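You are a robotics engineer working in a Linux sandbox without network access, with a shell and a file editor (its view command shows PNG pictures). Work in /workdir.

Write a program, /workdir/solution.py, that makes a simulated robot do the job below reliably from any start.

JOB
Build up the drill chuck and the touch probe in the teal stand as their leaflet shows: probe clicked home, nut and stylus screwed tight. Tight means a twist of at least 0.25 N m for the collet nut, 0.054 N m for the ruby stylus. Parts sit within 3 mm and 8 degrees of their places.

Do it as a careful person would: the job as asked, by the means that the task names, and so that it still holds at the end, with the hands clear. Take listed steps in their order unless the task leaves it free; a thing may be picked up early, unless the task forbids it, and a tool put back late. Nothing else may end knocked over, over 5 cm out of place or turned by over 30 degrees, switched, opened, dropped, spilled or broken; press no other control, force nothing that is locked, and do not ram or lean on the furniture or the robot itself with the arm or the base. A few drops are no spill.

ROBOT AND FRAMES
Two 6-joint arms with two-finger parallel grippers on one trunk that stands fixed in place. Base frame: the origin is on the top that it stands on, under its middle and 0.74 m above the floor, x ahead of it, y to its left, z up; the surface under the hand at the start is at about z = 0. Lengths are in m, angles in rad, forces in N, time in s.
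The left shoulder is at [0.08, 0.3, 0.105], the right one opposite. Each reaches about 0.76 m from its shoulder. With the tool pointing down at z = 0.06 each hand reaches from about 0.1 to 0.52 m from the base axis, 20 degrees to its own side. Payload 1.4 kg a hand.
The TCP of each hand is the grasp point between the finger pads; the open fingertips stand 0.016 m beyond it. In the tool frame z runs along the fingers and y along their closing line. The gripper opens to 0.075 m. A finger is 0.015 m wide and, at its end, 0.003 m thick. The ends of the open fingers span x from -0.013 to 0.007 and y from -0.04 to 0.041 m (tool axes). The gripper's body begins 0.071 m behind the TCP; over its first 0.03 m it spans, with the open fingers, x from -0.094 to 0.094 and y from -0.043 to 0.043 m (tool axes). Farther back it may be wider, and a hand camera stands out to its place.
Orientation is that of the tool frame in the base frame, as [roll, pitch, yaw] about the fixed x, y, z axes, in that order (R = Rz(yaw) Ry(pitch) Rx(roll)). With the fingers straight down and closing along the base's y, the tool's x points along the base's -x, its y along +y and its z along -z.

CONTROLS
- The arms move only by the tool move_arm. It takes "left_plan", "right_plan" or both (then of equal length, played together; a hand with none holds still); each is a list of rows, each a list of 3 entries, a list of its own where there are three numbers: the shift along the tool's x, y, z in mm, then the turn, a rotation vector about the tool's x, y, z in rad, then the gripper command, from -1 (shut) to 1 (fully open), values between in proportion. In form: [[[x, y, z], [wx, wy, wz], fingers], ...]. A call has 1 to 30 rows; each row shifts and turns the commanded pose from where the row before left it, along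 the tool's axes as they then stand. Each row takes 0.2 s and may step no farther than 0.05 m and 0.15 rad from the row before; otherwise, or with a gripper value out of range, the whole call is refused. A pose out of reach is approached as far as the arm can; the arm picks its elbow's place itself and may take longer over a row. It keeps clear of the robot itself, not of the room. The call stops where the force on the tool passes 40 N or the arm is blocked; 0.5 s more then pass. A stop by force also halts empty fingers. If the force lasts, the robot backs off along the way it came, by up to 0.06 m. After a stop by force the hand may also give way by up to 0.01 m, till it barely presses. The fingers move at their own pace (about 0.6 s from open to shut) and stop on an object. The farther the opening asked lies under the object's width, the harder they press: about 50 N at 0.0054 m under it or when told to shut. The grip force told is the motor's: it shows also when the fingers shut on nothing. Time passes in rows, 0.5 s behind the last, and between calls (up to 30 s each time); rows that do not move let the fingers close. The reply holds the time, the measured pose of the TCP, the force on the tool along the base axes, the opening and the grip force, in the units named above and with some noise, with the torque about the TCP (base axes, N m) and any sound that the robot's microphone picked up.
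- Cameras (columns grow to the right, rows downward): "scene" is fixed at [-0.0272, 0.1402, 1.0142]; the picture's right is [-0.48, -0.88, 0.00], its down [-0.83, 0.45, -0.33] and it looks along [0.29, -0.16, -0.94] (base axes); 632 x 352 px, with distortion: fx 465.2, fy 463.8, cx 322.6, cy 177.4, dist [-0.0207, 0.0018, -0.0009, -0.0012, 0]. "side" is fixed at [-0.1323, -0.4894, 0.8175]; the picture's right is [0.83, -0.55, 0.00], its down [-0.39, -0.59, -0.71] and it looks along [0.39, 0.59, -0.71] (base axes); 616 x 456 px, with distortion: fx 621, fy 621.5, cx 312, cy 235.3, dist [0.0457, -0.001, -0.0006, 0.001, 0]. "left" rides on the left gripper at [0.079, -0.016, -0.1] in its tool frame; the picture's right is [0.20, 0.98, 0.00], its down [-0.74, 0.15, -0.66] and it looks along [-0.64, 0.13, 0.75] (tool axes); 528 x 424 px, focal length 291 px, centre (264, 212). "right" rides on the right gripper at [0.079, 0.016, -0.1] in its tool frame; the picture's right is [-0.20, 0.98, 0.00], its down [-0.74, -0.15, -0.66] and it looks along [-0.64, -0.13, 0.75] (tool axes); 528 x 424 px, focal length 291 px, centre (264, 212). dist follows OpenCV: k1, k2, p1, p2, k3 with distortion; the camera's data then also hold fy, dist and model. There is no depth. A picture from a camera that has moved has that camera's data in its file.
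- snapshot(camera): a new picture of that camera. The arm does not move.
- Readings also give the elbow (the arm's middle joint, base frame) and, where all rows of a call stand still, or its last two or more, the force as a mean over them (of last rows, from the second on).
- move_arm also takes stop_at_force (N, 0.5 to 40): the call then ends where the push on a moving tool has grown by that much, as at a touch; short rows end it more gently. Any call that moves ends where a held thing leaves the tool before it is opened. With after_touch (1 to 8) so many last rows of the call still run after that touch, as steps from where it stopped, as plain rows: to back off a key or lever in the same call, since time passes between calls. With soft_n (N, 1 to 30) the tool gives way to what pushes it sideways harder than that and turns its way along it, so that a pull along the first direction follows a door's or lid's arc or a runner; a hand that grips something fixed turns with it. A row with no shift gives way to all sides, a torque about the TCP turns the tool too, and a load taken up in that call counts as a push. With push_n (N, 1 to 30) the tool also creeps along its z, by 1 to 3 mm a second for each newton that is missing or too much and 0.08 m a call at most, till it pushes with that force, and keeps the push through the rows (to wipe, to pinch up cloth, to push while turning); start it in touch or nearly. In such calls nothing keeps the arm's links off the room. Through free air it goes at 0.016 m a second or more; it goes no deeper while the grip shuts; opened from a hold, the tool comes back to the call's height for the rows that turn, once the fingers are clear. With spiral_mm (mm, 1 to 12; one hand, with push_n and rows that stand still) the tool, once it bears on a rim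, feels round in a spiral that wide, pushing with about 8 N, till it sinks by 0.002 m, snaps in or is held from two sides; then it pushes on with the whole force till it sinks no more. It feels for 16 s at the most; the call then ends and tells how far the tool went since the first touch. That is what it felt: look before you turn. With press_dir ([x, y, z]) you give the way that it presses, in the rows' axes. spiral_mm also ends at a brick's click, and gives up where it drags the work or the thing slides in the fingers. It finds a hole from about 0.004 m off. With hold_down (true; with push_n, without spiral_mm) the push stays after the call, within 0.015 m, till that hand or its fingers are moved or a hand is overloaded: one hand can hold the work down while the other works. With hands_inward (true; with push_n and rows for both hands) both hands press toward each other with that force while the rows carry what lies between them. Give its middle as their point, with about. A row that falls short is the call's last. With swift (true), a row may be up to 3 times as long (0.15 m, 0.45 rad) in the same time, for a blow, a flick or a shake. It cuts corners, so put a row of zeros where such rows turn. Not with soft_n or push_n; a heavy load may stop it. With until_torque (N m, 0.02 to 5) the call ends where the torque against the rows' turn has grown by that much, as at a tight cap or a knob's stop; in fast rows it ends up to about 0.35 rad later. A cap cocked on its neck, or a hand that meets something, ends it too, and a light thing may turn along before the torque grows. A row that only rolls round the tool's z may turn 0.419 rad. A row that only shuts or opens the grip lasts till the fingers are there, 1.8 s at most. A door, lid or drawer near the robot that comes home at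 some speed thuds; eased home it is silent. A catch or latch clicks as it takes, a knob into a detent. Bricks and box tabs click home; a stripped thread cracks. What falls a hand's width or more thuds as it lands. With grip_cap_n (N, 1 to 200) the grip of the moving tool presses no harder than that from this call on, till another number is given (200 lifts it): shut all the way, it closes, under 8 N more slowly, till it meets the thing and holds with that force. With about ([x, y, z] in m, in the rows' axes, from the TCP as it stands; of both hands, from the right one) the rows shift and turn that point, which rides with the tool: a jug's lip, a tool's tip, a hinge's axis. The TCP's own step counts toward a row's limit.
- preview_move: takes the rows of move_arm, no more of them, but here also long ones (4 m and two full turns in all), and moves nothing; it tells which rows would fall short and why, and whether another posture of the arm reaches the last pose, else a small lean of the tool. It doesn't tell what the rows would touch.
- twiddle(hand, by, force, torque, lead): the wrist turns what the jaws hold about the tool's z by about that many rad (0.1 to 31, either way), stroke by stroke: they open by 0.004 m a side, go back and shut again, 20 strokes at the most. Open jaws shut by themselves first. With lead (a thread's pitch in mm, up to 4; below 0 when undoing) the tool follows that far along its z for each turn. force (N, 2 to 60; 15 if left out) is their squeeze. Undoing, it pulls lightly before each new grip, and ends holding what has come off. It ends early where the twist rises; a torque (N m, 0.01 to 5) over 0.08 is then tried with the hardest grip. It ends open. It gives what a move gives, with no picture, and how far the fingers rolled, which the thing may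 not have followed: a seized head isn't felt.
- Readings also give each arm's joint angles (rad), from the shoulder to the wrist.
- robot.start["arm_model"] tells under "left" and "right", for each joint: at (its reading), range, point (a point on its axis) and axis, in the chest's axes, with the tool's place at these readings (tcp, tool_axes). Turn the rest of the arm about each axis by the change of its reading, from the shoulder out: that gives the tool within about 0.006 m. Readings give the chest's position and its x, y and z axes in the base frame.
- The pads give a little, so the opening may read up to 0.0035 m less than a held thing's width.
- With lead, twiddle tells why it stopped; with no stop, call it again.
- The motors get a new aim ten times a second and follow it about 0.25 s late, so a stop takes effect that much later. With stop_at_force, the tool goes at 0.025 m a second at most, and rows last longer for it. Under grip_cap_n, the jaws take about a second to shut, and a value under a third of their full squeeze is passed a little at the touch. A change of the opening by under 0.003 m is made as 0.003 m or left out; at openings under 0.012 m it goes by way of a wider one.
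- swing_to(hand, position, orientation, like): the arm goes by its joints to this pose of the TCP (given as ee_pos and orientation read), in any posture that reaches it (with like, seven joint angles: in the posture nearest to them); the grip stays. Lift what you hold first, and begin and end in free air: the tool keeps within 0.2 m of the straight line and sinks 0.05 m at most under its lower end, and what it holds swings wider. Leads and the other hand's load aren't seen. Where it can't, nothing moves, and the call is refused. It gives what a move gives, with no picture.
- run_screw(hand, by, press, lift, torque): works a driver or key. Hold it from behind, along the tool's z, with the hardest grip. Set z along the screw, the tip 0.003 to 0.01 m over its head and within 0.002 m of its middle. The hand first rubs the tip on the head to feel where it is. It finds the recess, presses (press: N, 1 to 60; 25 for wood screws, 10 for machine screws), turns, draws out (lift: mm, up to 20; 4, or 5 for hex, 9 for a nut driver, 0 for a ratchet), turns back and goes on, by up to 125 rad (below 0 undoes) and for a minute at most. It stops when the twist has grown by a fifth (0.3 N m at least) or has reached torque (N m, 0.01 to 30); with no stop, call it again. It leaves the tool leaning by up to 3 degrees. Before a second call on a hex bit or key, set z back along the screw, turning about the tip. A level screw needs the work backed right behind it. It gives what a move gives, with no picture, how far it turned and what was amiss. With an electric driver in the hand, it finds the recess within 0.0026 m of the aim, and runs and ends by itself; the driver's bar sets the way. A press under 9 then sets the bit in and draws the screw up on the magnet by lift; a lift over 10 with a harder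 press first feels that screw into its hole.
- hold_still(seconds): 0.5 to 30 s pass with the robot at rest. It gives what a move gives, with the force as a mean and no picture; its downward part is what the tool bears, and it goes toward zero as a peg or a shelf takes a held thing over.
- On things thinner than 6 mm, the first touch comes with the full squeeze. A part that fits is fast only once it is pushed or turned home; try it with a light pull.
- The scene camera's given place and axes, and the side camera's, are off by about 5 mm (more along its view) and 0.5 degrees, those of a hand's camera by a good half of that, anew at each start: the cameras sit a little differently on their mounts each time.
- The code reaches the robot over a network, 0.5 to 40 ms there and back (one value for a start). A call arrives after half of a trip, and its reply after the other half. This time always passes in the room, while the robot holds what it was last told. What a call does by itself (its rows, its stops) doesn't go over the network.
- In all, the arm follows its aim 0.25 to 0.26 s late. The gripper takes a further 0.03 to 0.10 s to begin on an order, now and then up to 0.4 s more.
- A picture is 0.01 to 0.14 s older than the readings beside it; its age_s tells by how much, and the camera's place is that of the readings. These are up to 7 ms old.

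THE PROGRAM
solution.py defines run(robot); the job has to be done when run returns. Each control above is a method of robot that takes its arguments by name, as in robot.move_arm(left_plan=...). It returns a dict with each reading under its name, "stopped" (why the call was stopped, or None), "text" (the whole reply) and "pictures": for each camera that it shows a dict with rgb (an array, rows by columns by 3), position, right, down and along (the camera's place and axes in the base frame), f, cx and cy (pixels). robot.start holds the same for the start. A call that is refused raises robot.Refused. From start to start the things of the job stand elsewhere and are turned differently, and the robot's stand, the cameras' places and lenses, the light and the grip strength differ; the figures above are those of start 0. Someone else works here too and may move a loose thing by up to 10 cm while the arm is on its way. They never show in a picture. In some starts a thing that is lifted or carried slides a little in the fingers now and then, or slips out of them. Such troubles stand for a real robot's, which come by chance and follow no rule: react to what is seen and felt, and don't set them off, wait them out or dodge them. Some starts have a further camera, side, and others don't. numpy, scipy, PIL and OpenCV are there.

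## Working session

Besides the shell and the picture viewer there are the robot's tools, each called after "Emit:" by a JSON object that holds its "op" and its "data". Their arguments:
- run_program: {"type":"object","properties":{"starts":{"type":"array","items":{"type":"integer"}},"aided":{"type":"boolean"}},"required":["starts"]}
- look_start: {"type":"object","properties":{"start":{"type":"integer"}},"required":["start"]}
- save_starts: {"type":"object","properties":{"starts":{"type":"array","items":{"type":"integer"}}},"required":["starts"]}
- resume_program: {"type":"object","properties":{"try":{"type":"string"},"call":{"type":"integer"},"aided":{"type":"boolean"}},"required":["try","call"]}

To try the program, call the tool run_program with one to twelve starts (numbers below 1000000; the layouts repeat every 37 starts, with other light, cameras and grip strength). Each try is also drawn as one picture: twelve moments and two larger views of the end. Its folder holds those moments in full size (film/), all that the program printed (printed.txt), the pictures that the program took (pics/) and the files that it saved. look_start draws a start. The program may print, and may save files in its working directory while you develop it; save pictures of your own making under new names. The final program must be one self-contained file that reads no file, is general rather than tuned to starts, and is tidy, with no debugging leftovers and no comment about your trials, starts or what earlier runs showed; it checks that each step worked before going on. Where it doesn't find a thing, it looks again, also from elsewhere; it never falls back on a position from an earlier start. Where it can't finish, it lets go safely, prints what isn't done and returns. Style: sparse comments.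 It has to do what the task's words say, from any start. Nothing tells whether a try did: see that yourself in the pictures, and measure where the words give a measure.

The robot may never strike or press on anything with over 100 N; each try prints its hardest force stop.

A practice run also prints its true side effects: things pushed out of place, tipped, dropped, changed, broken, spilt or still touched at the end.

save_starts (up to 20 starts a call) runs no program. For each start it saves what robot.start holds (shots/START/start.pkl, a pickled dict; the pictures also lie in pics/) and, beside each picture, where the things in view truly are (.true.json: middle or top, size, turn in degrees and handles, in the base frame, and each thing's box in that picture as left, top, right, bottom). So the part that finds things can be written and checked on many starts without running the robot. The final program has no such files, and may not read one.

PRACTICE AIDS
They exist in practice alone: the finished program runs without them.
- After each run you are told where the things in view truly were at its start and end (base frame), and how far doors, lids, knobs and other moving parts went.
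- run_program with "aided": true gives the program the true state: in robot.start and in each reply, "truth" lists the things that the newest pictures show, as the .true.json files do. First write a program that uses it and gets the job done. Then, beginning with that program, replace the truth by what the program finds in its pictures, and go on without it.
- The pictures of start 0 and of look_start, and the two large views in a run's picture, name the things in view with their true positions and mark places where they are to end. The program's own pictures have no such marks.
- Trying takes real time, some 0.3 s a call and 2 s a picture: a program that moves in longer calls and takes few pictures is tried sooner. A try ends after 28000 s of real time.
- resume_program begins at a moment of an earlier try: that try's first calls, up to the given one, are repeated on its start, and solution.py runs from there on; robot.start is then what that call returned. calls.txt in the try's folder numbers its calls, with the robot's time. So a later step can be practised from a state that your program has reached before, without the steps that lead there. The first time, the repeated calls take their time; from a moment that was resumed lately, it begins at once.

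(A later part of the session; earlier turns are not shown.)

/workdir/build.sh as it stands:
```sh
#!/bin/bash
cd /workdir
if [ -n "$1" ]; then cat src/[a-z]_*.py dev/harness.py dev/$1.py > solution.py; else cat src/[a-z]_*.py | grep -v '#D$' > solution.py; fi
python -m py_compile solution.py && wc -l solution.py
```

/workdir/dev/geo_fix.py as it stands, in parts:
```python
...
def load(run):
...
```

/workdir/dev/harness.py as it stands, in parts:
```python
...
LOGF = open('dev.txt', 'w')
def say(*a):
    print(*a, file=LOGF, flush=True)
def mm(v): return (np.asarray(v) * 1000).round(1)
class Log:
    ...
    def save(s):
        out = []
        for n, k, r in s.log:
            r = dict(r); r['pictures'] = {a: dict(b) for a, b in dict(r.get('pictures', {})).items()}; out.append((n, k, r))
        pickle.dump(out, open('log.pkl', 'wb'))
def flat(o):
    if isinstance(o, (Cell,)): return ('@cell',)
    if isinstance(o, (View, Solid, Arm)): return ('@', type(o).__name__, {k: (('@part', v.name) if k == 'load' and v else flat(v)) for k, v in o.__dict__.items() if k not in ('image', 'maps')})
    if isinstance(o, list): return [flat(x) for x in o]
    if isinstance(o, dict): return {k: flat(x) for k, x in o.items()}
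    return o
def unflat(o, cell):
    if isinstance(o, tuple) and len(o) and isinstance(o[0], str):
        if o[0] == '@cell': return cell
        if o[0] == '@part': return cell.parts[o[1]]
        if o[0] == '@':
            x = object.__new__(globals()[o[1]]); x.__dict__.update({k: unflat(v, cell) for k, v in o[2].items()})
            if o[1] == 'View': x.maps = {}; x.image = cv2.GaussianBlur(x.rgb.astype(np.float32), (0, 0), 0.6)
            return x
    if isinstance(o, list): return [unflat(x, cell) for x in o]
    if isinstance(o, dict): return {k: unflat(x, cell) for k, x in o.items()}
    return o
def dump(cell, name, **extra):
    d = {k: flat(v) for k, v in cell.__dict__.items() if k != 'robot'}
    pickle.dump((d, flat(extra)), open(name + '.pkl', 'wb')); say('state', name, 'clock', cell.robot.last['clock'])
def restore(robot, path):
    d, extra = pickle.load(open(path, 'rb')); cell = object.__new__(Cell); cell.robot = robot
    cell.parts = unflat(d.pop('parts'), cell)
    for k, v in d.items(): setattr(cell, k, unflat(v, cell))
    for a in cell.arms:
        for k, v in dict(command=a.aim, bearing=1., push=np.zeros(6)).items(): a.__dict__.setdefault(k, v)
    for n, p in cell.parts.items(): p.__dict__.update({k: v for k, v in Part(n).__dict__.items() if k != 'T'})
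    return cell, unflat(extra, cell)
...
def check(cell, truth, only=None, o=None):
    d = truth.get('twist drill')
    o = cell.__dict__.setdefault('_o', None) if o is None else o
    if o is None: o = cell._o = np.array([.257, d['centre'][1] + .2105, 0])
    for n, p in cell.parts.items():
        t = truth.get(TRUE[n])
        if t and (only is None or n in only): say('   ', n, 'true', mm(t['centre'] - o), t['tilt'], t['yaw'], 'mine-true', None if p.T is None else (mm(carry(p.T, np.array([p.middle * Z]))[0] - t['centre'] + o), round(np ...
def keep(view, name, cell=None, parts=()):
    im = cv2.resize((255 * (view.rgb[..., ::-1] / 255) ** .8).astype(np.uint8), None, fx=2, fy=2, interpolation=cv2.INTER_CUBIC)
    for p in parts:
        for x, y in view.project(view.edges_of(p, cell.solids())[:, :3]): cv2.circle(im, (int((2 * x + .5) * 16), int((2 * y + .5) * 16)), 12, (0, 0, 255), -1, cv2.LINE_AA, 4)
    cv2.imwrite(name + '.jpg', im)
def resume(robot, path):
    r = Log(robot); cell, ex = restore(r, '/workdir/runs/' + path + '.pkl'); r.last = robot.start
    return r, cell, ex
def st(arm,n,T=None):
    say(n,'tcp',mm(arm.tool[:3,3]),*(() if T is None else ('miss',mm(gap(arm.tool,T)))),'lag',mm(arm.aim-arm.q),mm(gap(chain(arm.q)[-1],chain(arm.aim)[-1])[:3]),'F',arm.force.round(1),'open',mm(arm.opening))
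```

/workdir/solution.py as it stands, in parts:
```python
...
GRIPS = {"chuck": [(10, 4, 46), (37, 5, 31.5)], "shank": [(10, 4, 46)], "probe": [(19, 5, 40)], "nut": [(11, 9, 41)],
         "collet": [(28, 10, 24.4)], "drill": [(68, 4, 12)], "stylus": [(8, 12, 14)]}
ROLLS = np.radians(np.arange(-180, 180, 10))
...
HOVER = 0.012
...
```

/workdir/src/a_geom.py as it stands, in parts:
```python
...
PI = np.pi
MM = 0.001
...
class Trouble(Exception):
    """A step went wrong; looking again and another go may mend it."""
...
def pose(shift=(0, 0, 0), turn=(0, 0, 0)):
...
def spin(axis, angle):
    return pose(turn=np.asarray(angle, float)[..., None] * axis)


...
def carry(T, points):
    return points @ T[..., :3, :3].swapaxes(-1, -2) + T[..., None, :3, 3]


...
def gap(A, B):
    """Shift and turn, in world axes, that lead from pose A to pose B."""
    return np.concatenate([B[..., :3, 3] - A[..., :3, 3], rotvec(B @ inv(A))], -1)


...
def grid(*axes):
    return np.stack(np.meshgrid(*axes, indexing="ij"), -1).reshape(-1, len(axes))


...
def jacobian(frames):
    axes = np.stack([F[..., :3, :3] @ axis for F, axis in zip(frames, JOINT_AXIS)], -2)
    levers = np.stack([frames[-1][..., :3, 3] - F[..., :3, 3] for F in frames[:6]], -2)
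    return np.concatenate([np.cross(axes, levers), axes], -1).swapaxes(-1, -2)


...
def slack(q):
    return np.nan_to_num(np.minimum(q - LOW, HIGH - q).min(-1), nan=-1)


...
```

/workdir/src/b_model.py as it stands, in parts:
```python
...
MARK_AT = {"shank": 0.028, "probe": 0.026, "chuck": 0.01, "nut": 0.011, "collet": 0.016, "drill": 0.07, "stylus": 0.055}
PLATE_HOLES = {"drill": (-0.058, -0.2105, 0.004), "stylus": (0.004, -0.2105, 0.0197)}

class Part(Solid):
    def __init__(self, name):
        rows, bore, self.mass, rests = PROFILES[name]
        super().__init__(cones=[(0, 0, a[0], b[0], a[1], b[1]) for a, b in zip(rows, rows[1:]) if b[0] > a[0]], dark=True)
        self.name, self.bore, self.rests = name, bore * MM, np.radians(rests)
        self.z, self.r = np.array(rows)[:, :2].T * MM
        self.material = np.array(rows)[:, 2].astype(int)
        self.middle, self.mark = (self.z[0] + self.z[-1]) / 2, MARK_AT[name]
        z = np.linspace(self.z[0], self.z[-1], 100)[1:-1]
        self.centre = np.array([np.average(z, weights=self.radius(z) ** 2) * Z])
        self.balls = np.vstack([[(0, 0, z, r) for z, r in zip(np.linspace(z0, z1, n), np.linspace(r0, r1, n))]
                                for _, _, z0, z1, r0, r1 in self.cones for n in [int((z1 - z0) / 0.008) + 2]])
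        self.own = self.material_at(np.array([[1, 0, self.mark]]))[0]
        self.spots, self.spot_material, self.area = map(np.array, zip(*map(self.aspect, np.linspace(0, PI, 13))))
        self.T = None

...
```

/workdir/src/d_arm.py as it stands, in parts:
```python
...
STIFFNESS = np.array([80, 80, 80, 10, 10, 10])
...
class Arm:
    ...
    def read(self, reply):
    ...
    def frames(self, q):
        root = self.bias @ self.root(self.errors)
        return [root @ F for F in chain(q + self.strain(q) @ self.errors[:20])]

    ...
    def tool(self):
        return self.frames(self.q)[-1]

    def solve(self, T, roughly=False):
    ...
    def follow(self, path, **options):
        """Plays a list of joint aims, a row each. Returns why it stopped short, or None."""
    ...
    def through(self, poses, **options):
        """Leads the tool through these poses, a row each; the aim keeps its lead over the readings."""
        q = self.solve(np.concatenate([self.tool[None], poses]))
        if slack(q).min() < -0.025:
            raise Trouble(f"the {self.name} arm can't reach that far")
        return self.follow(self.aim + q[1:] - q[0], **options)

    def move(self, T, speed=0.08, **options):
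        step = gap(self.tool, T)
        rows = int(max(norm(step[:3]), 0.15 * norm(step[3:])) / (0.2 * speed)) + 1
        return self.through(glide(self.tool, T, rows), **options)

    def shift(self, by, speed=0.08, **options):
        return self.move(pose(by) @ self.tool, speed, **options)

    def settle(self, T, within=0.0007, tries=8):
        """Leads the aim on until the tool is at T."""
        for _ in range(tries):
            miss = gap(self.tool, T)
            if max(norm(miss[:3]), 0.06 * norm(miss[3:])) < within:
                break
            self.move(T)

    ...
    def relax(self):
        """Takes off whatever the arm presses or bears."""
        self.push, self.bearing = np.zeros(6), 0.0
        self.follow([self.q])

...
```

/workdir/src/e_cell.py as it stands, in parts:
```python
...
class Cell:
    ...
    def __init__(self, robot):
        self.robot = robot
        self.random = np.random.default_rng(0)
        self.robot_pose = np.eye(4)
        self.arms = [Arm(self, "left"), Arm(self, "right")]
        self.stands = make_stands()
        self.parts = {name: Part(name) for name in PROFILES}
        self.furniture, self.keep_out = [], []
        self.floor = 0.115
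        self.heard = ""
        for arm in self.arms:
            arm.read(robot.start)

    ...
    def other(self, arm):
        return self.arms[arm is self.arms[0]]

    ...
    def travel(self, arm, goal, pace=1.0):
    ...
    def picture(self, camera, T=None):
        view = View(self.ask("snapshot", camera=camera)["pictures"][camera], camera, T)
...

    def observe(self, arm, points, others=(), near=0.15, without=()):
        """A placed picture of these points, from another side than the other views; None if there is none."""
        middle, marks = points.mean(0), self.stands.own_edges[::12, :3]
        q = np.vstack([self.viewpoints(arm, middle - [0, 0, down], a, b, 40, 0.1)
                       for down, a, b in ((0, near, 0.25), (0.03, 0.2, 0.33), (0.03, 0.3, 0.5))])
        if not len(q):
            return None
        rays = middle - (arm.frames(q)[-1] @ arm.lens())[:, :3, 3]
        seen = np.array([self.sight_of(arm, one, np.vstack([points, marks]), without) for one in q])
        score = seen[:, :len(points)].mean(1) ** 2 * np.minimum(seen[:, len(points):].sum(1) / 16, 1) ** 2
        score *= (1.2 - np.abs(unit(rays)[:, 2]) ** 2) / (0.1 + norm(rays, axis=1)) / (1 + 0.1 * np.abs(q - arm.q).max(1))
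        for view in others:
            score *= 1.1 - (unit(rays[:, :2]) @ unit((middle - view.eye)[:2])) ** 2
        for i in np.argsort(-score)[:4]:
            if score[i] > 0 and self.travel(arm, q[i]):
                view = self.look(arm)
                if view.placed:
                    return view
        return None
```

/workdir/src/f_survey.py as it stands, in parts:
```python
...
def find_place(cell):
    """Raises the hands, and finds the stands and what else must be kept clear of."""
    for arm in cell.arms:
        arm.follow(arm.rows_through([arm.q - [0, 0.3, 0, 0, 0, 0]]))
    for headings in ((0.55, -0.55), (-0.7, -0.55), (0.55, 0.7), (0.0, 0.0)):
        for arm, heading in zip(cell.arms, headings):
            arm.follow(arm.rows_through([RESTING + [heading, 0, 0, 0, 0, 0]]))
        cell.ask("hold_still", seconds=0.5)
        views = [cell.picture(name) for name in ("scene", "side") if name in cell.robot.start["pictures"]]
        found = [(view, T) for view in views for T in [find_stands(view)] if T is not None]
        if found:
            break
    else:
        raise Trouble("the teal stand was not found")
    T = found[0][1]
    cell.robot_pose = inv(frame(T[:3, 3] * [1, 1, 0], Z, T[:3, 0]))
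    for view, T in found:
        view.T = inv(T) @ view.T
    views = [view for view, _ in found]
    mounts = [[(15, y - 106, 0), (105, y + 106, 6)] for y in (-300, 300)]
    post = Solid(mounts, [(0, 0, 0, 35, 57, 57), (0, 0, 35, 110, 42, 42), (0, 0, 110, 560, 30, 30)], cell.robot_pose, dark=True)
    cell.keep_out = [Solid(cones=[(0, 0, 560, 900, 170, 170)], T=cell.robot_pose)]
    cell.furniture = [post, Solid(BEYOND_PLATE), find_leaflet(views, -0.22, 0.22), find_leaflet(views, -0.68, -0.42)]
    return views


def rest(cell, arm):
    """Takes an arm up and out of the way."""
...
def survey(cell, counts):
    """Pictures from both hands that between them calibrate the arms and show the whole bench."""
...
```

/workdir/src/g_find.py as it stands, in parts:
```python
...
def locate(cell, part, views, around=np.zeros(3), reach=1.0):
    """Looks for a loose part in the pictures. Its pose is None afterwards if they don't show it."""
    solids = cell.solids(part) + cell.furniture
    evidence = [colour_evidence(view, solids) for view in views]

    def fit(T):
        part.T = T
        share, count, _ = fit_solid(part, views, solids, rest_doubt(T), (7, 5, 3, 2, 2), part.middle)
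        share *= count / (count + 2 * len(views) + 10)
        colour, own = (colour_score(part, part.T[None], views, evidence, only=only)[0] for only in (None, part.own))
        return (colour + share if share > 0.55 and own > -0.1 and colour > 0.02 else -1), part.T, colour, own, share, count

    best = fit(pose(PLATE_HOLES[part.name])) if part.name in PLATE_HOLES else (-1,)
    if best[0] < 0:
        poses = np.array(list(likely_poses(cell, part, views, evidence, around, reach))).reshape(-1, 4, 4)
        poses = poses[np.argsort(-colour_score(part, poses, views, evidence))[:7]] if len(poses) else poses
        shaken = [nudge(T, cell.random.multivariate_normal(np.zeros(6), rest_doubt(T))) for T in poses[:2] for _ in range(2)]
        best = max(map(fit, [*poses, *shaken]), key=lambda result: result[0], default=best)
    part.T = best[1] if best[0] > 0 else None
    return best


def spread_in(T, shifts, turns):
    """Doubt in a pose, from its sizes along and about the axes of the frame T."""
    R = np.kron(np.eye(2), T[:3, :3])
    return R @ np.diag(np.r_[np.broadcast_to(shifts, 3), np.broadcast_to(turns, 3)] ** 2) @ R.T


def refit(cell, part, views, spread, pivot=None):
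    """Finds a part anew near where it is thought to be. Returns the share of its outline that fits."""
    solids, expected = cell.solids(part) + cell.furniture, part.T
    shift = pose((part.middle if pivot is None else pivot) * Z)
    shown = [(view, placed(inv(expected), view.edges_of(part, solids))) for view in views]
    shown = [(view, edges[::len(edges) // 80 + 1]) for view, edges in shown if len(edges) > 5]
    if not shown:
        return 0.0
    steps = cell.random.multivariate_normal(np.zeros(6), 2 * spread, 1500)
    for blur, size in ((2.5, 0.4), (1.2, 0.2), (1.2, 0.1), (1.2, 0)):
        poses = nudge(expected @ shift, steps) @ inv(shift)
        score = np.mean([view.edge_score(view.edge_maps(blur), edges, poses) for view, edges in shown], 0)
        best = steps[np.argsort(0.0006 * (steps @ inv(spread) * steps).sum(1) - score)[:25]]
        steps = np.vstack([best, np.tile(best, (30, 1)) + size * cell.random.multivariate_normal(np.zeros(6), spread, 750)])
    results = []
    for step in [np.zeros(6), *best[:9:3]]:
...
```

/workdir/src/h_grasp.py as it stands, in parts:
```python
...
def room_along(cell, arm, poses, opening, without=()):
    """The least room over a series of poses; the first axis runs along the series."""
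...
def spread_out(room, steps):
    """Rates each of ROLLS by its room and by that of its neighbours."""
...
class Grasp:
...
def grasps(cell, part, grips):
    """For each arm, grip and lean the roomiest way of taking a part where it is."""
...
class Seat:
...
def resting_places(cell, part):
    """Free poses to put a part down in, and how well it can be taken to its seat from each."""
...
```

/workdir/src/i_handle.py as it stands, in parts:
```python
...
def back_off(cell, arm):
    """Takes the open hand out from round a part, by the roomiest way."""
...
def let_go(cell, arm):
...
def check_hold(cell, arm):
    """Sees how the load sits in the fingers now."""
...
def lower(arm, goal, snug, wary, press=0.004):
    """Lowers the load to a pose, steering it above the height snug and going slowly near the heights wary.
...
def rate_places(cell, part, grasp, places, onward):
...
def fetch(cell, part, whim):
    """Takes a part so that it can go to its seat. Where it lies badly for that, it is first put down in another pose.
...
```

```bash
cd /workdir; python - <<'E'
def sub(f,a,b,n=1):
    s=open(f).read(); assert a in s,(f,a); open(f,'w').write(s.replace(a,b) if n==0 else s.replace(a,b,n))
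sub('src/b_model.py','''        self.name, self.bore, self.rests = name, bore * MM, np.radians(rests)
''','''        self.name, self.bore, self.rests = name, bore * MM, np.radians(rests)
        self.put_tilts = np.radians(PUT_TILTS[name])
''')
sub('src/b_model.py','''PLATE_HOLES =''','''PUT_TILTS = {"shank": [86], "probe": [90], "chuck": [89], "nut": [0, 90], "collet": [0, 84], "drill": [90], "stylus": [93]}
PLATE_HOLES =''')
sub('src/g_find.py','''        return (colour + share if share > 0.55 and own > -0.1 and colour > 0.02 else -1), part.T, colour, own, share, count
''','''        say('     fit', part.name, mm(part.T[:3, 3]), part.T[:3, 2].round(2), np.round([colour, own, share, count], 2)) if share > .5 and colour > 0 else 0  #D
        return (colour + share if share > 0.55 and own > -0.1 and colour > 0.02 else -1), part.T
''')
sub('src/g_find.py','''    part.T = best[1] if best[0] > 0 else None
    return best
''','''    part.T = best[1] if best[0] > 0 else None


def search(cell, part, around=None):
    """Takes new pictures until they show a part: first of the place where it is likely to be, then of the whole bench."""
    part.T, cell.floor, views = None, 0.055, []
    say(' search', part.name, around)  #D
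    try:
        if around is not None:
            spots = around * [1, 1, 0] + grid([-0.08, -0.04, 0, 0.04, 0.08], [-0.08, -0.04, 0, 0.04, 0.08], [0.025])
            for arm in cell.arms:
                views += filter(None, [cell.observe(arm, spots, views, 0.22, 0.6)])
                rest(cell, arm)
            views += [cell.picture(name, T) for name, T in cell.fixed_cameras.items()]
            locate(cell, part, views, around, 0.16)
        for _ in range(3):
            if part.T is None:
                views = survey(cell, (5, 5)) + [cell.picture(name, T) for name, T in cell.fixed_cameras.items()]
                locate(cell, part, views)
    finally:
        cell.floor = 0
    check(cell, cell.robot.truth, [part.name])  #D
    if part.T is None:
        raise Trouble(f"the {part.name} was not found")
''')
sub('src/f_survey.py','''    views = [view for view, _ in found]
''','''    views = [view for view, _ in found]
    cell.fixed_cameras = {view.camera: view.T for view in views}
''')
sub('src/e_cell.py','''        self.furniture, self.keep_out = [], []
''','''        self.furniture, self.keep_out, self.fixed_cameras = [], [], {}
''')
sub('src/e_cell.py','''    def observe(self, arm, points, others=(), near=0.15, without=()):''','''    def observe(self, arm, points, others=(), near=0.15, steepest=0.1, without=()):''')
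sub('src/e_cell.py','a, b, 40, 0.1)','a, b, 40, steepest)')
sub('dev/harness.py','''        for k, v in dict(command=a.aim,''','''        for k, v in dict(grasp=None, command=a.aim,''')
sub('dev/harness.py','''    for n, p in cell.parts.items(): p.__dict__.update(''','''    if not cell.__dict__.get('fixed_cameras'): cell.fixed_cameras = {}
    for n, p in cell.parts.items(): p.__dict__.update(''')
sub('dev/harness.py','isinstance(o, (View, Solid, Arm)): return','isinstance(o, (View, Solid, Arm)): return')
sub('dev/harness.py',"(('@part', v.name) if k == 'load' and v else flat(v))","(('@part', v.name) if k == 'load' and v else ('@grasp', {a: b for a, b in v.__dict__.items() if a != 'arm'}) if k == 'grasp' and v else flat(v))")
sub('dev/harness.py',"        if o[0] == '@':\n","        if o[0] == '@grasp':\n            x = object.__new__(Grasp); x.__dict__.update(o[1]); return x\n        if o[0] == '@':\n")
sub('dev/harness.py',"    if not cell.__dict__.get('fixed","    for a in cell.arms:\n        if a.grasp: a.grasp.arm = a\n    if not cell.__dict__.get('fixed")
sub('dev/harness.py',"    d = truth.get('twist drill')\n","    d = truth.get('twist drill')\n    if not truth: return\n")
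sub('dev/harness.py',"    print(*a, file=LOGF, flush=True)","    print(*a, file=LOGF, flush=True)\nKEPT = [0]")
sub('dev/harness.py',"    cv2.imwrite(name + '.jpg', im)","    KEPT[0] += 1; cv2.imwrite('%03d_%s.jpg' % (KEPT[0], name), im)")
E
cat > src/j_build.py <<'E'


# ---------------------------------------------------------------- putting a part on its seat

def sight_in(cell, arm, host, views, shift, turn):
    """Measures the load, and what is to take it, in placed pictures."""
    part = arm.load
    if host:
        thought = host.T
        share = refit(cell, host, views, spread_in(host.T, 0.0004, 0.004))
        say('  host', round(share, 2), mm(gap(thought, host.T)))  #D
        if share < 0.5:
            host.T = thought
    thought = part.T
    share = refit(cell, part, views, spread_in(part.T, shift, turn))
    say('  sight', len(views), round(share, 2), mm(gap(thought, part.T))); check(cell, cell.robot.truth, [part.name])  #D
    for i, v in enumerate(views): keep(v, 'sight_%s%d' % (part.name, i), cell, [part] + [host] * bool(host))  #D
    if share > 0.5:
        arm.load_pose = inv(arm.tool) @ part.T
    part.T = arm.tool @ arm.load_pose
    return share > 0.5


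def insert(cell, arm):
    """Brings the load over its seat and lowers it in, while the other hand's camera watches."""
    part, watcher = arm.load, cell.other(arm)
    seat = Seat(cell, part)

    def hover(above, within):
        arm.settle(seat.at(seat.mouth + above, roll) @ inv(arm.load_pose), within)

    room = seat.room(arm, inv(arm.load_pose), arm.grasp.opening)
    for i in np.argsort(-spread_out(room, 4))[:4]:
        roll = ROLLS[i]
        if room[i] > -0.002 and cell.travel(arm, arm.solve(seat.at(seat.mouth + HOVER, roll) @ inv(arm.load_pose)), 0.7):
            break
    else:
        raise Trouble(f"there is no way to the {part.name}'s seat")
    for _ in range(4):
        hover(HOVER, 0.002)
        views = [view for view in [check_hold(cell, arm)] if view.placed]
        foot = carry(part.T, grid([-0.005, 0.005], [-0.005, 0.005], part.z[0] + np.array([0.002 - HOVER, 0.002, 0.02])))
        for _ in range(2):
            views += filter(None, [cell.observe(watcher, foot, views, without=(part, seat.host))])
        if not sight_in(cell, arm, seat.host, views, 0.0025, 0.04) and not sight_in(cell, arm, seat.host, views, 0.005, 0.12):
            continue
        hover(0.006, 0.001)
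        hover(0.003, 0.0005)
        sight_in(cell, arm, seat.host, [view for view in (cell.look(arm), cell.look(watcher, 0)) if view.placed], 0.0008, 0.01)
        hover(0.002, 0.0004)
        st(arm, '  hover', seat.at(seat.mouth + 0.002, roll) @ inv(arm.load_pose))  #D
        height = lower(arm, seat.at(seat.release, roll), seat.snug, [seat.mouth, seat.snug, seat.release])
        say('  height', mm(height))  #D
        if height < seat.inside:
            return
        arm.relax()
        arm.bearing = 1.0
        arm.shift((seat.mouth + 0.004 - height) * Z, 0.03)
    raise Trouble(f"the {part.name} doesn't go in")


def standing_height(cell, part):
    """Looks how high a part stands on its seat."""
    seat, views = Seat(cell, part), []
    top = seat.at(seat.home + part.z[-1])
    spots = carry(top, grid([-1, 1], [-1, 1], [0]) * (part.r[-1] + 0.002))
    for look in range(3):
        for arm in cell.arms:
            view = cell.observe(arm, spots, views, without=(part,)) if look else cell.look(arm, 0.5 * (not views))
            views += [view] if view and view.placed else []
        fits = []
        for height in (seat.home, seat.release + 0.004):
            part.T = seat.at(height)
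            fits.append((refit(cell, part, views, spread_in(part.T, [0.0006, 0.0006, 0.003], 0.015)), part.T))
        share, part.T = max(fits, key=lambda fit: fit[0])
        say('  standing', len(views), [(round(s, 2), mm(T[2, 3])) for s, T in fits], mm(part.T[:3, 3]), mm(part.T[:2, 2])); check(cell, cell.robot.truth, [part.name])  #D
        for i, v in enumerate(views): keep(v, 'stand_%s%d' % (part.name, i), cell, [part])  #D
        if share > 0.55:
            return part.T[2, 3]
    raise Trouble(f"the {part.name} isn't on its seat")


# ---------------------------------------------------------------- turning a part on its seat

TURN_GRIPS = {"chuck": (40, 8, 31.5, 10), "shank": (29, 10, 40, 10), "nut": (11, 8, 41, 10), "stylus": (8, 12, 14, 10),
              "probe": (24, 6, 40, 10)}


class Turner:
    """Takes a part that stands on its seat between the fingers, and turns it clockwise stroke by stroke."""

    def __init__(self, cell, part):
        self.part, self.seat, options = part, Seat(cell, part), []
        self.height, self.roll = part.T[2, 3], 0.0
        for arm in cell.arms:
            for lean in np.radians([0, 10, 18, 26, 34, 42, 50]):
                grasp = Grasp(arm, TURN_GRIPS[part.name], lean)
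                T = self.seat.at(self.height, ROLLS) @ grasp.hold
                poses = np.array([T, pose(-0.003 * Z) @ T, T @ pose(-0.04 * Z)])
                free = np.tile(room_along(cell, arm, poses, grasp.opening, (part,)) > 0.0005, 2)
                spans = (np.array([np.argmin(free[i:]) for i in range(len(ROLLS))]) - 1) * (ROLLS[1] - ROLLS[0])
                grasp.hold = spin(Z, ROLLS[spans.argmax()] + spans.max() / 2) @ grasp.hold
                options.append((min(spans.max(), 2.6), grasp))
        rest(cell, cell.arms[0])
        rest(cell, cell.arms[1])
        for self.span, self.grasp in sorted(options, key=lambda option: 1.5 * option[1].lean - option[0])[:6]:
            self.arm = arm = self.grasp.arm
            arm.grip(self.grasp.opening)
            if self.span > 0.4 and cell.travel(arm, arm.solve(self.at(0.0) @ pose(-0.04 * Z))):
                break
        else:
            raise Trouble(f"the hands can't get at the {part.name}")
        say('  turner', arm.name, 'lean', np.degrees(self.grasp.lean).round(), 'span', np.degrees(self.span).round())  #D
        arm.grasp = self.grasp
        cell.look(arm)
        for back in (0.02, 0.008, 0):
            arm.move(self.at(0.0) @ pose(-back * Z), 0.04)
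            arm.settle(self.at(0.0) @ pose(-back * Z), 0.0012, 3)

    def at(self, roll):
        return self.seat.at(self.height, roll) @ self.grasp.hold

    def grip(self, squeeze, roll=None):
        """Swings the open fingers back and closes them."""
        arm, roll = self.arm, self.span / 2 if roll is None else roll
        arm.through(self.at(np.linspace(self.roll, roll, int(abs(roll - self.roll) / 0.11) + 2)[1:]))
        arm.settle(self.at(roll), 0.0008, 4)
        arm.grip(0, grip_cap_n=squeeze)
        if not -0.004 < arm.opening - self.grasp.width < 0.003:
            raise Trouble(f"the fingers missed the {self.part.name}")
        arm.relax()
        self.roll = roll

    def turn(self, angle, push, **options):
        """Turns on, as far as the stroke goes, and pushes down meanwhile. Returns how far, and why it stopped if it did."""
        arm, axis, start = self.arm, self.seat.at(self.height), self.arm.tool
        angle = min(angle, self.roll + self.span / 2)
        arm.push = np.r_[-push * Z, np.cross(axis[:3, 3] - start[:3, 3], -push * Z)]
        aims = axis @ spin(Z, np.linspace(0, -angle, int(angle / 0.09) + 2)[1:]) @ inv(axis) @ arm.frames(arm.aim)[-1]
        q = arm.solve(aims)
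        stopped = arm.follow(q[slack(q) > -0.02], **options) if slack(q[0]) > -0.02 else None
        self.roll -= -gap(start, arm.tool)[5] if stopped else angle
        return -gap(start, arm.tool)[5], stopped

    def spent(self):
        return self.roll < 0.02 - self.span / 2

    def twist(self):
        """The twist on the part and the joints' friction, from the joints' lag and from the reading."""
        arm = self.arm
        wrench = np.linalg.solve(jacobian(arm.frames(arm.q)).T, STIFFNESS * (arm.aim - arm.q))
        lever = arm.tool[:3, 3] - self.seat.at(self.height)[:3, 3]
        return -(wrench[5] + np.cross(lever, wrench[:3])[2]), arm.torque[2]

    def release(self):
        self.arm.relax()
        self.arm.grip(self.grasp.opening)

    def leave(self):
        self.arm.through(self.at(np.linspace(self.roll, 0, int(abs(self.roll) / 0.11) + 2)[1:]))
        back_off(self.seat.cell, self.arm)


def turn_onto_keys(cell, part):
    """Turns a holder that stands on the socket's keys until its slots drop over them."""
    turner, turned, sunk = Turner(cell, part), 0, False
    while turned < 1.2 * PI and not sunk:
        turner.grip(20)
        start = turner.arm.tool[2, 3]
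        while not (turner.spent() or sunk):
            turned += max(turner.turn(0.45, 9)[0], 0.1)
            sunk = turner.arm.tool[2, 3] < start - 0.004
            say('    keys', np.degrees(turned).round(), mm(turner.arm.tool[2, 3] - start), np.round(turner.twist(), 2))  #D
        turner.release()
    turner.leave()
E
cat > dev/x4.py <<'E'
def run(robot):
    r,cell,ex=resume(robot,'022_start7/turned')
    try:
        arm=cell.arms[0];back_off(cell,arm)
        p=cell.parts['shank'];t=time.time()
        arm=fetch(cell,p,0);dump(cell,'held');print('held',len(r.log)-1,time.time()-t)
        insert(cell,arm);let_go(cell,arm);h=standing_height(cell,p)
        dump(cell,'shank0');print('shank0',len(r.log)-1,time.time()-t)
        if h>.084:
            turn_onto_keys(cell,p);h=standing_height(cell,p)
        dump(cell,'shank');print('shank',len(r.log)-1,time.time()-t)
        p=cell.parts['probe']
        arm=fetch(cell,p,0);dump(cell,'pheld');print('pheld',len(r.log)-1,time.time()-t)
        insert(cell,arm);dump(cell,'pin');print('pin',len(r.log)-1,time.time()-t)
    finally:
        r.save()
E
./build.sh x4; cat > dev/o1.py <<'E'
import sys; sys.path.insert(0,'dev')
from lib import *
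cell,ex=restore(None,'runs/022_start7/turned.pkl')
p=cell.parts['shank'];t=time.time()
picks=grasps(cell,p,GRIPS['shank']);print(time.time()-t,[(g.arm.name[0],round(np.degrees(g.lean)),float(mm(g.room))) for g in picks])
places,onward=resting_places(cell,p);print(time.time()-t,len(places),(onward>0).sum(),onward.max())
print([round(rate_places(cell,p,g,places,onward).max()*1000,1) for g in picks[:10]],time.time()-t)
E
python dev/o1.py
```

```text
1757 solution.py
0.17998099327087402 [('l', 80, -1.4), ('l', 90, 5.8), ('l', 105, 2.9), ('l', 120, 0.5), ('l', -72, 4.8), ('l', -80, 4.0), ('r', 90, 5.8)]
1.3115365505218506 300 162 0.017384857577925898
[np.float64(28.3), np.float64(28.9), np.float64(28.9), np.float64(28.3), np.float64(28.9), np.float64(28.9), np.float64(28.0)] 2.183297634124756
```

Emit:
{"op": "resume_program", "data": {"try": "022_start7", "call": 667, "aided": true}}

```text
start 7: the program crashed; ended at 1334 s after 311 calls; force stops 0; side effects: tp probe is still touched; picture: runs/024_start7/film.png
truly, at the start (base frame, m): collet chuck middle [0.123, 0.165, 0.022], turned -162.0 degrees; gold collet middle [0.175, -0.013, 0.016], turned -99.0 degrees; twist drill middle [0.199, -0.19, 0.052], turned -90.0 degrees; probe shank middle [0.352, -0.011, 0.02], turned 27.0 degrees; collet nut middle [0.251, -0.143, 0.032], turned -82.0 degrees; touch probe middle [0.346, 0.11, 0.02], turned -102.0 degrees; ruby stylus middle [0.261, -0.19, 0.047], turned -90.0 degrees; brass wedge middle [0.303, -0.269, 0.016], turned -87.0 degrees; aluminium billet middle [0.301, -0.35, 0.018], turned -2.0 degrees; sliding jaw middle [0.21, -0.288, 0.011], turned -92.0 degrees; fixed jaw middle [0.21, -0.352, 0.011], turned -92.0 degrees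; leaflet middle [0.514, -0.53, 0.133], turned -90.0 degrees; leaflet middle [0.525, 0.006, 0.133], turned -92.0 degrees; aluminium billet middle [0.301, -0.71, 0.018], turned 2.0 degrees
truly, at the end (base frame, m): collet chuck middle [0.257, 0.067, 0.071], turned -92.0 degrees; twist drill middle [0.257, 0.067, 0.156], turned -115.0 degrees; probe shank middle [0.257, -0.027, 0.064], turned 89.0 degrees; collet nut middle [0.257, 0.067, 0.133], turned 165.0 degrees; touch probe middle [0.257, -0.027, 0.147], turned 171.0 degrees; ruby stylus middle [0.261, -0.19, 0.047], turned -90.0 degrees; brass wedge middle [0.303, -0.269, 0.016], turned -87.0 degrees; sliding jaw middle [0.21, -0.288, 0.011], turned -92.0 degrees; leaflet middle [0.525, 0.006, 0.133], turned -92.0 degrees; aluminium billet middle [0.301, -0.35, 0.018], turned -2.0 degrees; fixed jaw middle [0.21, -0.352, 0.011], turned -92.0 degrees
held 66 74.45747542381287
shank0 119 139.88485765457153
shank 150 170.0086600780487
pheld 173 189.24989008903503
Traceback (most recent call last):
  File "solution.py", line 1755, in run
    insert(cell,arm);dump(cell,'pin');print('pin',len(r.log)-1,time.time()-t)
    ~~~~~~^^^^^^^^^^
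  File "solution.py", line 1548, in insert
    raise Trouble(f"the {part.name} doesn't go in")
<run_path>.Trouble: the probe doesn't go in
```

```bash
cd /workdir; cat runs/024_start7/dev.txt | cut -c1-180; tail -5 runs/024_start7/printed.txt
```

```text
  take shank left at 10.0 lean 90.0 room 5.8 True 0.8 [-0.3 -0.2  0.4 -0.2 -0.7  5. ]
  at tcp [114.3 -20.1  25.6] miss [ 0.8 -0.3  0.5 -3.6 -4.5 -1.3] lag [ 4.  10.5 -6.8  5.5 17.1 -7.4] [ 3.   3.7 -3.4] F [-4.7  4.8 -0.9] open 57.6
  shut tcp [114.8 -20.6  25.3] miss [ 0.3  0.1  0.8 -7.2 -6.3 -1.6] lag [ 4.8  4.3  2.5 -1.2 15.4 -8.1] [ 2.5  4.2 -3.1] F [-2.2  1.6  0.2] open 45.3
  hold shank False 0.72 [ 0.9  0.5  0.8  1.6 -3.5  2. ]
  put down [119.8 -37.7  22.9] [-0.12 -0.99  0.07] 16.4
  hold shank True 0.72 [ 0.   0.   0.1  1.6 -0.2 -0.6]
     low [ 0.7 -0.4 37.7] [-119.5 -990.1] 0.6 [ 4.5 -5.5 -2.3]
     low [-0.4  1.  24.8] [-119.9 -990.8] 0 [-5.3  7.8 -5.2]
     low [ 1.2 -1.4 19.2] [-116.8 -990.6] 1.6 [-4.8  6.  -4.2]
     low [-0.8 -0.4 14.1] [-118.9 -990.5] 0.9 [ 0.4 -1.2 -3.7]
     low [-0.3 -0.6 11. ] [-118.4 -990.5] 0.6 [ 0.9 -1.5 -3.2]
     low [-1.3  1.   7. ] [-118.  -990.8] 0 [-0.2 -0.8 -3.6]
     low [-0.8  0.8  6.6] [-118.8 -990.5] 2.4 [ 0.5 -1.3 -0.7]
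     low [-0.9  0.8  6.3] [-117.4 -990.6] 4.9 [-2.1  1.5 -2.4]
     fit shank [121.5 -37.5  21.8] [-0.14 -0.99  0.09] [  0.62   0.62   0.53 209.  ]
     fit shank [121.2 -38.5  22.4] [-0.11 -0.99 -0.02] [  0.6    0.43   0.76 206.  ]
     fit shank [121.2 -38.8  22.1] [-0.11 -0.99  0.  ] [  0.58   0.43   0.8  207.  ]
    shank true [122.  -23.5  22. ] 90 -97.0 mine-true (array([1.1, 0.8, 0.1]), 90)
  take shank right at 10.0 lean -52.0 room 6.0 True 0.81 [-0.8 -0.1 -0.6 -0.8  0.1 -5.5]
  at tcp [118.1 -52.   22.9] miss [ 0.6 -1.6  0.  -1.2  0.1 -4.6] lag [-4.9  0.7  7.  -1.  -5.1  3.8] [ 0.2 -3.3 -2.6] F [1.6 0.2 0.5] open 57.9
  shut tcp [118.5 -52.2  22.7] miss [ 0.2 -1.5  0.2 -0.8  2.7 -2.4] lag [-3.6  1.8  4.4  3.4 -2.6  5.8] [-0.5 -2.7 -2.4] F [1.2 0.4 0.7] open 45.6
  hold shank True 0.79 [ -0.1  -1.8   0.4 -11.8   1.4  -4.1]
state held clock 1027.7
  hold shank True 0.76 [ -0.1  -0.7  -0.8 -43.6  -8.    0.9]
  sight 3 0.77 [ 0.2  0.9  0.7 34.5 -2.   0.2]
    shank true [  1.  -49.5 154. ] 0 123.0 mine-true (array([-0.5,  0.8,  0.4]), 1)
  sight 2 0.72 [ 0.2 -0.2 -0.   2.6  0.1  0. ]
    shank true [  0.  -47.5 145. ] 0 123.0 mine-true (array([0. , 0.3, 0.4]), 0)
  hover tcp [  0.3 -48.2 174. ] miss [ 0.   0.3  0.2  1.1 -3.1  0.7] lag [ -6.6   9.3   3.4   5.7 -13.8  12.2] [ 0.8 -2.8 -5.4] F [ 1.6 -0.7 -4.7] open 45.6
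     low [-0.  -1.  73.5] [5.4 2.4] 1.5 [-4.9  0.4 -5.3]
     low [ 0.4 -1.1 71.7] [-1.   3.4] 2.5 [ 0.6  0.9 -2.8]
     low [ 0.6 -0.2 68.6] [-7.5 -0.3] 2.2 [-0.1 -1.8 -3.3]
     low [ 0.   0.1 64.7] [-3.2  2.4] 1.0 [-0.3 -0.8 -3.5]
     low [ 0.6  0.6 59.1] [ 0.2 -0.4] 0 [ 1.3 -1.  -2.4]
     low [-1.2 -0.2 52.4] [ 0.3 -0.4] 0.1 [ 3.5 -1.4 -1.9]
     low [-0.8 -0.2 43.6] [4.5 1.9] 1.4 [ 2.   0.1 -2.5]
     low [ 0.3  0.3 30.9] [ 0.9 -4.8] 0.4 [-0.3 -0.3 -1.3]
     low [ 0.1 -0.1 22.9] [-3.6 -3.9] 0.8 [ 0.1 -0.1 -2.7]
     low [-0.8 -0.4 18.4] [ 0.6 -2.4] 0.5 [ 0.9  0.1 -3.4]
     low [-0.3 -0.4 14.9] [11.3  4.6] 0 [-1.3 -1.1 -3.9]
     low [ 1.7  0.9 12.7] [-6.3 -0.7] 0.7 [ 3.4  0.4 -2.7]
     low [1.3 0.7 9. ] [-3.8 -0.5] 0 [ 0.1 -0.1 -3.5]
     low [1.6 0.9 6.6] [-9.2 -3.5] 0.4 [ 0.9 -1.2 -2.8]
     low [1.1 0.3 3.4] [-4.4 -0.9] 0.2 [-4.9 -0.3 -2.7]
     low [1.6 0.6 3.4] [-6.3 -1.9] 3.0 [-0.3 -1.  -1.6]
     low [1.5 1.4 3.5] [ -7.1 -10.4] 6.0 [-0.6  0.1 -0.2]
  height 89.5
  standing 2 [(np.float64(0.77), np.float64(88.9)), (np.float64(0.78), np.float64(88.9))] [  0.4 -46.5  88.9] [2.6 5.2]
    shank true [  0.  -46.5  73. ] 0 123.0 mine-true (array([ 0.4, -0.1, -0.3]), 0)
state shank0 clock 1091.5
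  turner right lean 18.0 span 149.0
    keys 25.0 -0.2 [0.3  0.13]
    keys 49.0 -8.8 [0.52 0.48]
  standing 1 [(np.float64(0.86), np.float64(79.7)), (np.float64(0.87), np.float64(79.9))] [  0.3 -47.3  79.9] [-2.4 -7. ]
    shank true [  0.  -47.5  64. ] 0 88.0 mine-true (array([ 0.3,  0.4, -0.3]), 0)
state shank clock 1136.0
  take probe left at 19.0 lean 90.0 room 3.4 True 0.82 [-0.  -0.3  0.2 12.7 -2.7 -2.1]
  at tcp [90.7 90.4 24.8] miss [-0.2 -0.2 -0.1  2.8  2.6 -5.1] lag [ 4.7  7.8  9.  -8.   0.5  1.1] [-0.2  2.3 -4.6] F [-0.6  0.7 -0.3] open 52.5
  shut tcp [90.3 90.3 24.3] miss [ 0.1 -0.2  0.4  0.6  2.1 -3.5] lag [ 6.7  6.7  8.2 -7.9 -0.9  1. ] [ 0.3  2.5 -4.1] F [ 0.7 -0.8  0.4] open 39.0
  hold probe False 0.81 [ 0.3 -0.9  0.6  1.7 -0.3 -2.5]
state pheld clock 1167.7
  hold probe False 0.89 [ 0.1 -0.   0.   0.3  0.1  0. ]
  host 0.71 [-0.3 -0.1  0.2 -1.1 -0.2 -0. ]
  sight 2 0.82 [-1.4  1.2 -0.6 12.2 -6.2 -0. ]
    probe true [ -1.  -47.5 153. ] 1 171.0 mine-true (array([-0.7,  0.2,  1.4]), 1)
  host 0.77 [-0.2 -0.1 -0.   0.8 -0.3  0. ]
  sight 1 0.86 [-0.2  0.7 -0.6 -0.6  0.9  0. ]
    probe true [  0.  -48.5 146. ] 0 171.0 mine-true (array([-0.4,  1.3,  0.7]), 0)
  hover tcp [ -2.6 -48.  146.4] miss [-0.4 -0.1 -0.1 -1.9  3.3 -0. ] lag [ 5.7 -3.6 -8.1 17.4  1.7  7.8] [2.  0.2 1.3] F [-0.9  1.9 -2. ] open 39.0
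     low [ 0.2 -0.1 12.8] [ 2.2 -0.4] 1.5 [ 0.5  2.  -2.5]
     low [-0.3 -0.8 12. ] [1.9 1.8] 3.5 [-0.1  0.1 -1.4]
     low [ 0.2 -1.  11.9] [-5.7 13.6] 6.2 [-0.6 -0.7 -0.1]
  height 127.9
  hold probe False 0.87 [  1.6  -1.8   1.2 -10.4   4.4  -0. ]
  host 0.74 [ 0.2 -0.1  0.2 -0.9  2.1  0. ]
  sight 2 0.78 [-1.8  0.7 -0.9  2.5  4.1 -0. ]
    probe true [  0.  -49.5 156. ] 1 171.0 mine-true (array([-0.4,  0.8,  1.5]), 1)
  host 0.69 [ 0.1  0.2  0.2 -2.1  0.  -0. ]
  sight 1 0.91 [ 1.2  1.7 -0.3 -4.6 -7.1  0. ]
    probe true [  1.  -47.5 147. ] 1 171.0 mine-true (array([0. , 1.5, 0.4]), 1)
  hover tcp [ -3.7 -48.2 146.5] miss [ 0.  -0.4 -0.1 -1.5 -0.1 -4. ] lag [ 4.1  4.  -0.8  6.6  2.4  5.2] [ 1.4  0.8 -2. ] F [1.  1.6 1.5] open 39.0
     low [-0.6 -0.8 12.5] [-0.1 -1.5] 1.2 [ 0.   1.4 -0.7]
     low [-0.7 -0.4 12.1] [-0.6  5.9] 3.6 [ 0.  -0.4 -0.5]
     low [-0.5 -0.5 11.2] [-1.8 13.3] 5.5 [ 0.6 -0.7  1.1]
  height 127.2
  hold probe False 0.87 [ 0.5 -2.4  1.2 -3.7  5.3 -0. ]
  host 0.66 [-0.  -0.3 -0.1  1.   0.8  0. ]
  sight 2 0.8 [-1.1  0.5 -0.1 16.5 -3.7 -0. ]
    probe true [  0.  -49.5 157. ] 0 171.0 mine-true (array([ 0.1, -0.3,  1.5]), 0)
  host 0.71 [-0.2 -0.  -0.   0.6 -0.1 -0. ]
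  sight 1 0.91 [-0.7  0.5 -0.9 -0.9  3.2  0. ]
    probe true [  0.  -47.5 145. ] 1 171.0 mine-true (array([-0.3,  0.2,  1.3]), 0)
  hover tcp [ -2.5 -47.7 145.9] miss [-0.1  0.3  0.3 -2.9 -0.4  1. ] lag [ 9.3  6.9 -1.3 -6.4  3.   0.3] [ 3.4  1.3 -0.9] F [-0.1  1.3 -2.8] open 39.0
     low [ 0.5 -0.8 12.4] [-1.   7.4] 1.5 [ 0.7  0.6 -0.9]
     low [ 0.2 -0.5 11.7] [-2.7  2.6] 3.5 [-0.2 -0.1 -2.3]
     low [-0.1 -0.8 11. ] [-1.6 14.1] 5.6 [-0.6 -1.7 -5.2]
  height 127.0
  hold probe False 0.87 [ 1.8 -1.   1.  -8.4 -0.5  0. ]
  host 0.78 [ 0.1  0.2 -0.3 -0.5  0.9  0. ]
  sight 2 0.88 [ -1.    1.3  -0.9   7.9 -10.3   0.1]
    probe true [  1.  -48.5 156. ] 1 171.0 mine-true (array([-0.4,  1.4,  0.9]), 1)
  host 0.73 [ 0.   0.  -0.1  0.8  0.4  0. ]
  sight 1 0.91 [ 0.3  0.2 -0.2  4.5 -0.9  0. ]
    probe true [  1.  -48.5 149. ] 1 171.0 mine-true (array([-0.4,  0.9,  1.3]), 0)
  hover tcp [ -3.  -47.5 146.3] miss [-0.3 -0.2 -0.1  2.8 -0.7 -0.9] lag [ 6.6 10.5 -5.7 -3.1 -1.1 -2.2] [ 2.4 -0.7 -1.1] F [ 0.   0.3 -1.7] open 39.0
     low [-0.1 -0.4 12. ] [-1.1 -6. ] 0.7 [ 1.8 -1.5 -2.4]
     low [ 0.3 -1.9 12.2] [-3.   8.9] 3.8 [0.2 1.7 0.8]
     low [ 0.4 -0.6 11.2] [-1.4 12.4] 5.5 [ 0.4 -0.8 -2.4]
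  height 127.2
    insert(cell,arm);dump(cell,'pin');print('pin',len(r.log)-1,time.time()-t)
    ~~~~~~^^^^^^^^^^
  File "solution.py", line 1548, in insert
    raise Trouble(f"the {part.name} doesn't go in")
<run_path>.Trouble: the probe doesn't go in
```

```bash
cd /workdir; ls runs/024_start7/*.jpg | xargs -n1 basename | tr '\n' ' '; cat dev/m.py; python - <<'E'
import pickle
L=pickle.load(open('runs/024_start7/log.pkl','rb'))
for t in L[-8][2]['truth']:
    if 'probe' in t['name']: print(t)
for i,(n,k,r) in enumerate(L):
    if i>170 and i<215: print(i,n,r.get('clock'),end='; ')
import cv2,glob,numpy as np
fs=sorted(glob.glob('runs/024_start7/*sight_probe*.jpg'))[:3]+sorted(glob.glob('runs/024_start7/*hold_probe*.jpg'))[1:2]
ims=[cv2.resize(cv2.imread(f),None,fx=.7,fy=.7,interpolation=cv2.INTER_AREA) for f in fs]
cv2.imwrite('tmp/m.png',np.vstack([np.hstack(ims[:2]),np.hstack(ims[2:])]))
E
```

```text
001_take_shank.jpg 002_hold_shank.jpg 003_hold_shank.jpg 004_laid_shank.jpg 005_take_shank.jpg 006_hold_shank.jpg 007_hold_shank.jpg 008_sight_shank0.jpg 009_sight_shank1.jpg 010_sight_shank2.jpg 011_sight_shank0.jpg 012_sight_shank1.jpg 013_stand_shank0.jpg 014_stand_shank1.jpg 015_stand_shank0.jpg 016_take_probe.jpg 017_hold_probe.jpg 018_hold_probe.jpg 019_sight_probe0.jpg 020_sight_probe1.jpg 021_sight_probe0.jpg 022_hold_probe.jpg 023_sight_probe0.jpg 024_sight_probe1.jpg 025_sight_probe0.jpg 026_hold_probe.jpg 027_sight_probe0.jpg 028_sight_probe1.jpg 029_sight_probe0.jpg 030_hold_probe.jpg 031_sight_probe0.jpg 032_sight_probe1.jpg 033_sight_probe0.jpg import sys,glob,cv2,numpy as np
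D=sorted(glob.glob('/workdir/runs/*'))[-1]
a=sys.argv[1:]
if a and a[0][0].isdigit() and '_start' in a[0]: D='/workdir/runs/'+a.pop(0)
fs=[f for n in a for f in sorted(glob.glob(D+'/'+n+('' if '.' in n else '.jpg')))]
ims=[cv2.imread(f) for f in fs];n=len(ims);cols=1 if n==1 else 2 if n<=4 else 3 if n<=9 else 4
w=min(1056,1600//cols);ims=[cv2.resize(i,(w,int(i.shape[0]*w/i.shape[1])),interpolation=cv2.INTER_AREA) for i in ims];h=max(i.shape[0] for i in ims)
for i,f in zip(ims,fs): cv2.putText(i,f.split('/')[-1][:-4],(4,14),0,.5,(0,255,255),1)
ims=[cv2.copyMakeBorder(i,0,h-i.shape[0],0,0,0) for i in ims]
while len(ims)%cols: ims.append(ims[0]*0)
cv2.imwrite('/workdir/tmp/m.png',np.vstack([np.hstack(ims[r:r+cols]) for r in range(0,len(ims),cols)]))
{'name': 'probe shank', 'centre': [0.257, -0.027, 0.064], 'size': [0.043, 0.046, 0.104], 'yaw': 89.0, 'tilt': 0, 'foot_top_z': [0.012, 0.116]}
{'name': 'touch probe', 'centre': [0.257, -0.027, 0.145], 'size': [0.04, 0.04, 0.057], 'yaw': 171.0, 'tilt': 1, 'foot_top_z': [0.117, 0.174]}
171 move_arm 1166.7; 172 hold_still 1167.7; 173 snapshot None; 174 move_arm 1175.7; 175 move_arm 1182.2; 176 move_arm 1183.9; 177 move_arm 1184.7; 178 hold_still 1185.7; 179 snapshot None; 180 move_arm 1192.6; 181 hold_still 1193.6; 182 snapshot None; 183 move_arm 1200.5; 184 move_arm 1203.5; 185 hold_still 1204.5; 186 snapshot None; 187 move_arm 1206.3; 188 move_arm 1207.0; 189 move_arm 1207.8; 190 move_arm 1208.5; 191 move_arm 1209.2; 192 move_arm 1210.0; 193 move_arm 1210.7; 194 move_arm 1211.5; 195 move_arm 1212.2; 196 move_arm 1213.0; 197 hold_still 1214.0; 198 snapshot None; 199 snapshot None; 200 move_arm 1215.3; 201 move_arm 1216.1; 202 move_arm 1216.8; 203 move_arm 1217.5; 204 move_arm 1218.3; 205 move_arm 1219.0; 206 move_arm 1219.8; 207 move_arm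 1220.5; 208 move_arm 1221.2; 209 move_arm 1222.0; 210 move_arm 1222.9; 211 move_arm 1223.7; 212 move_arm 1224.4; 213 hold_still 1225.4; 214 snapshot None; 
```

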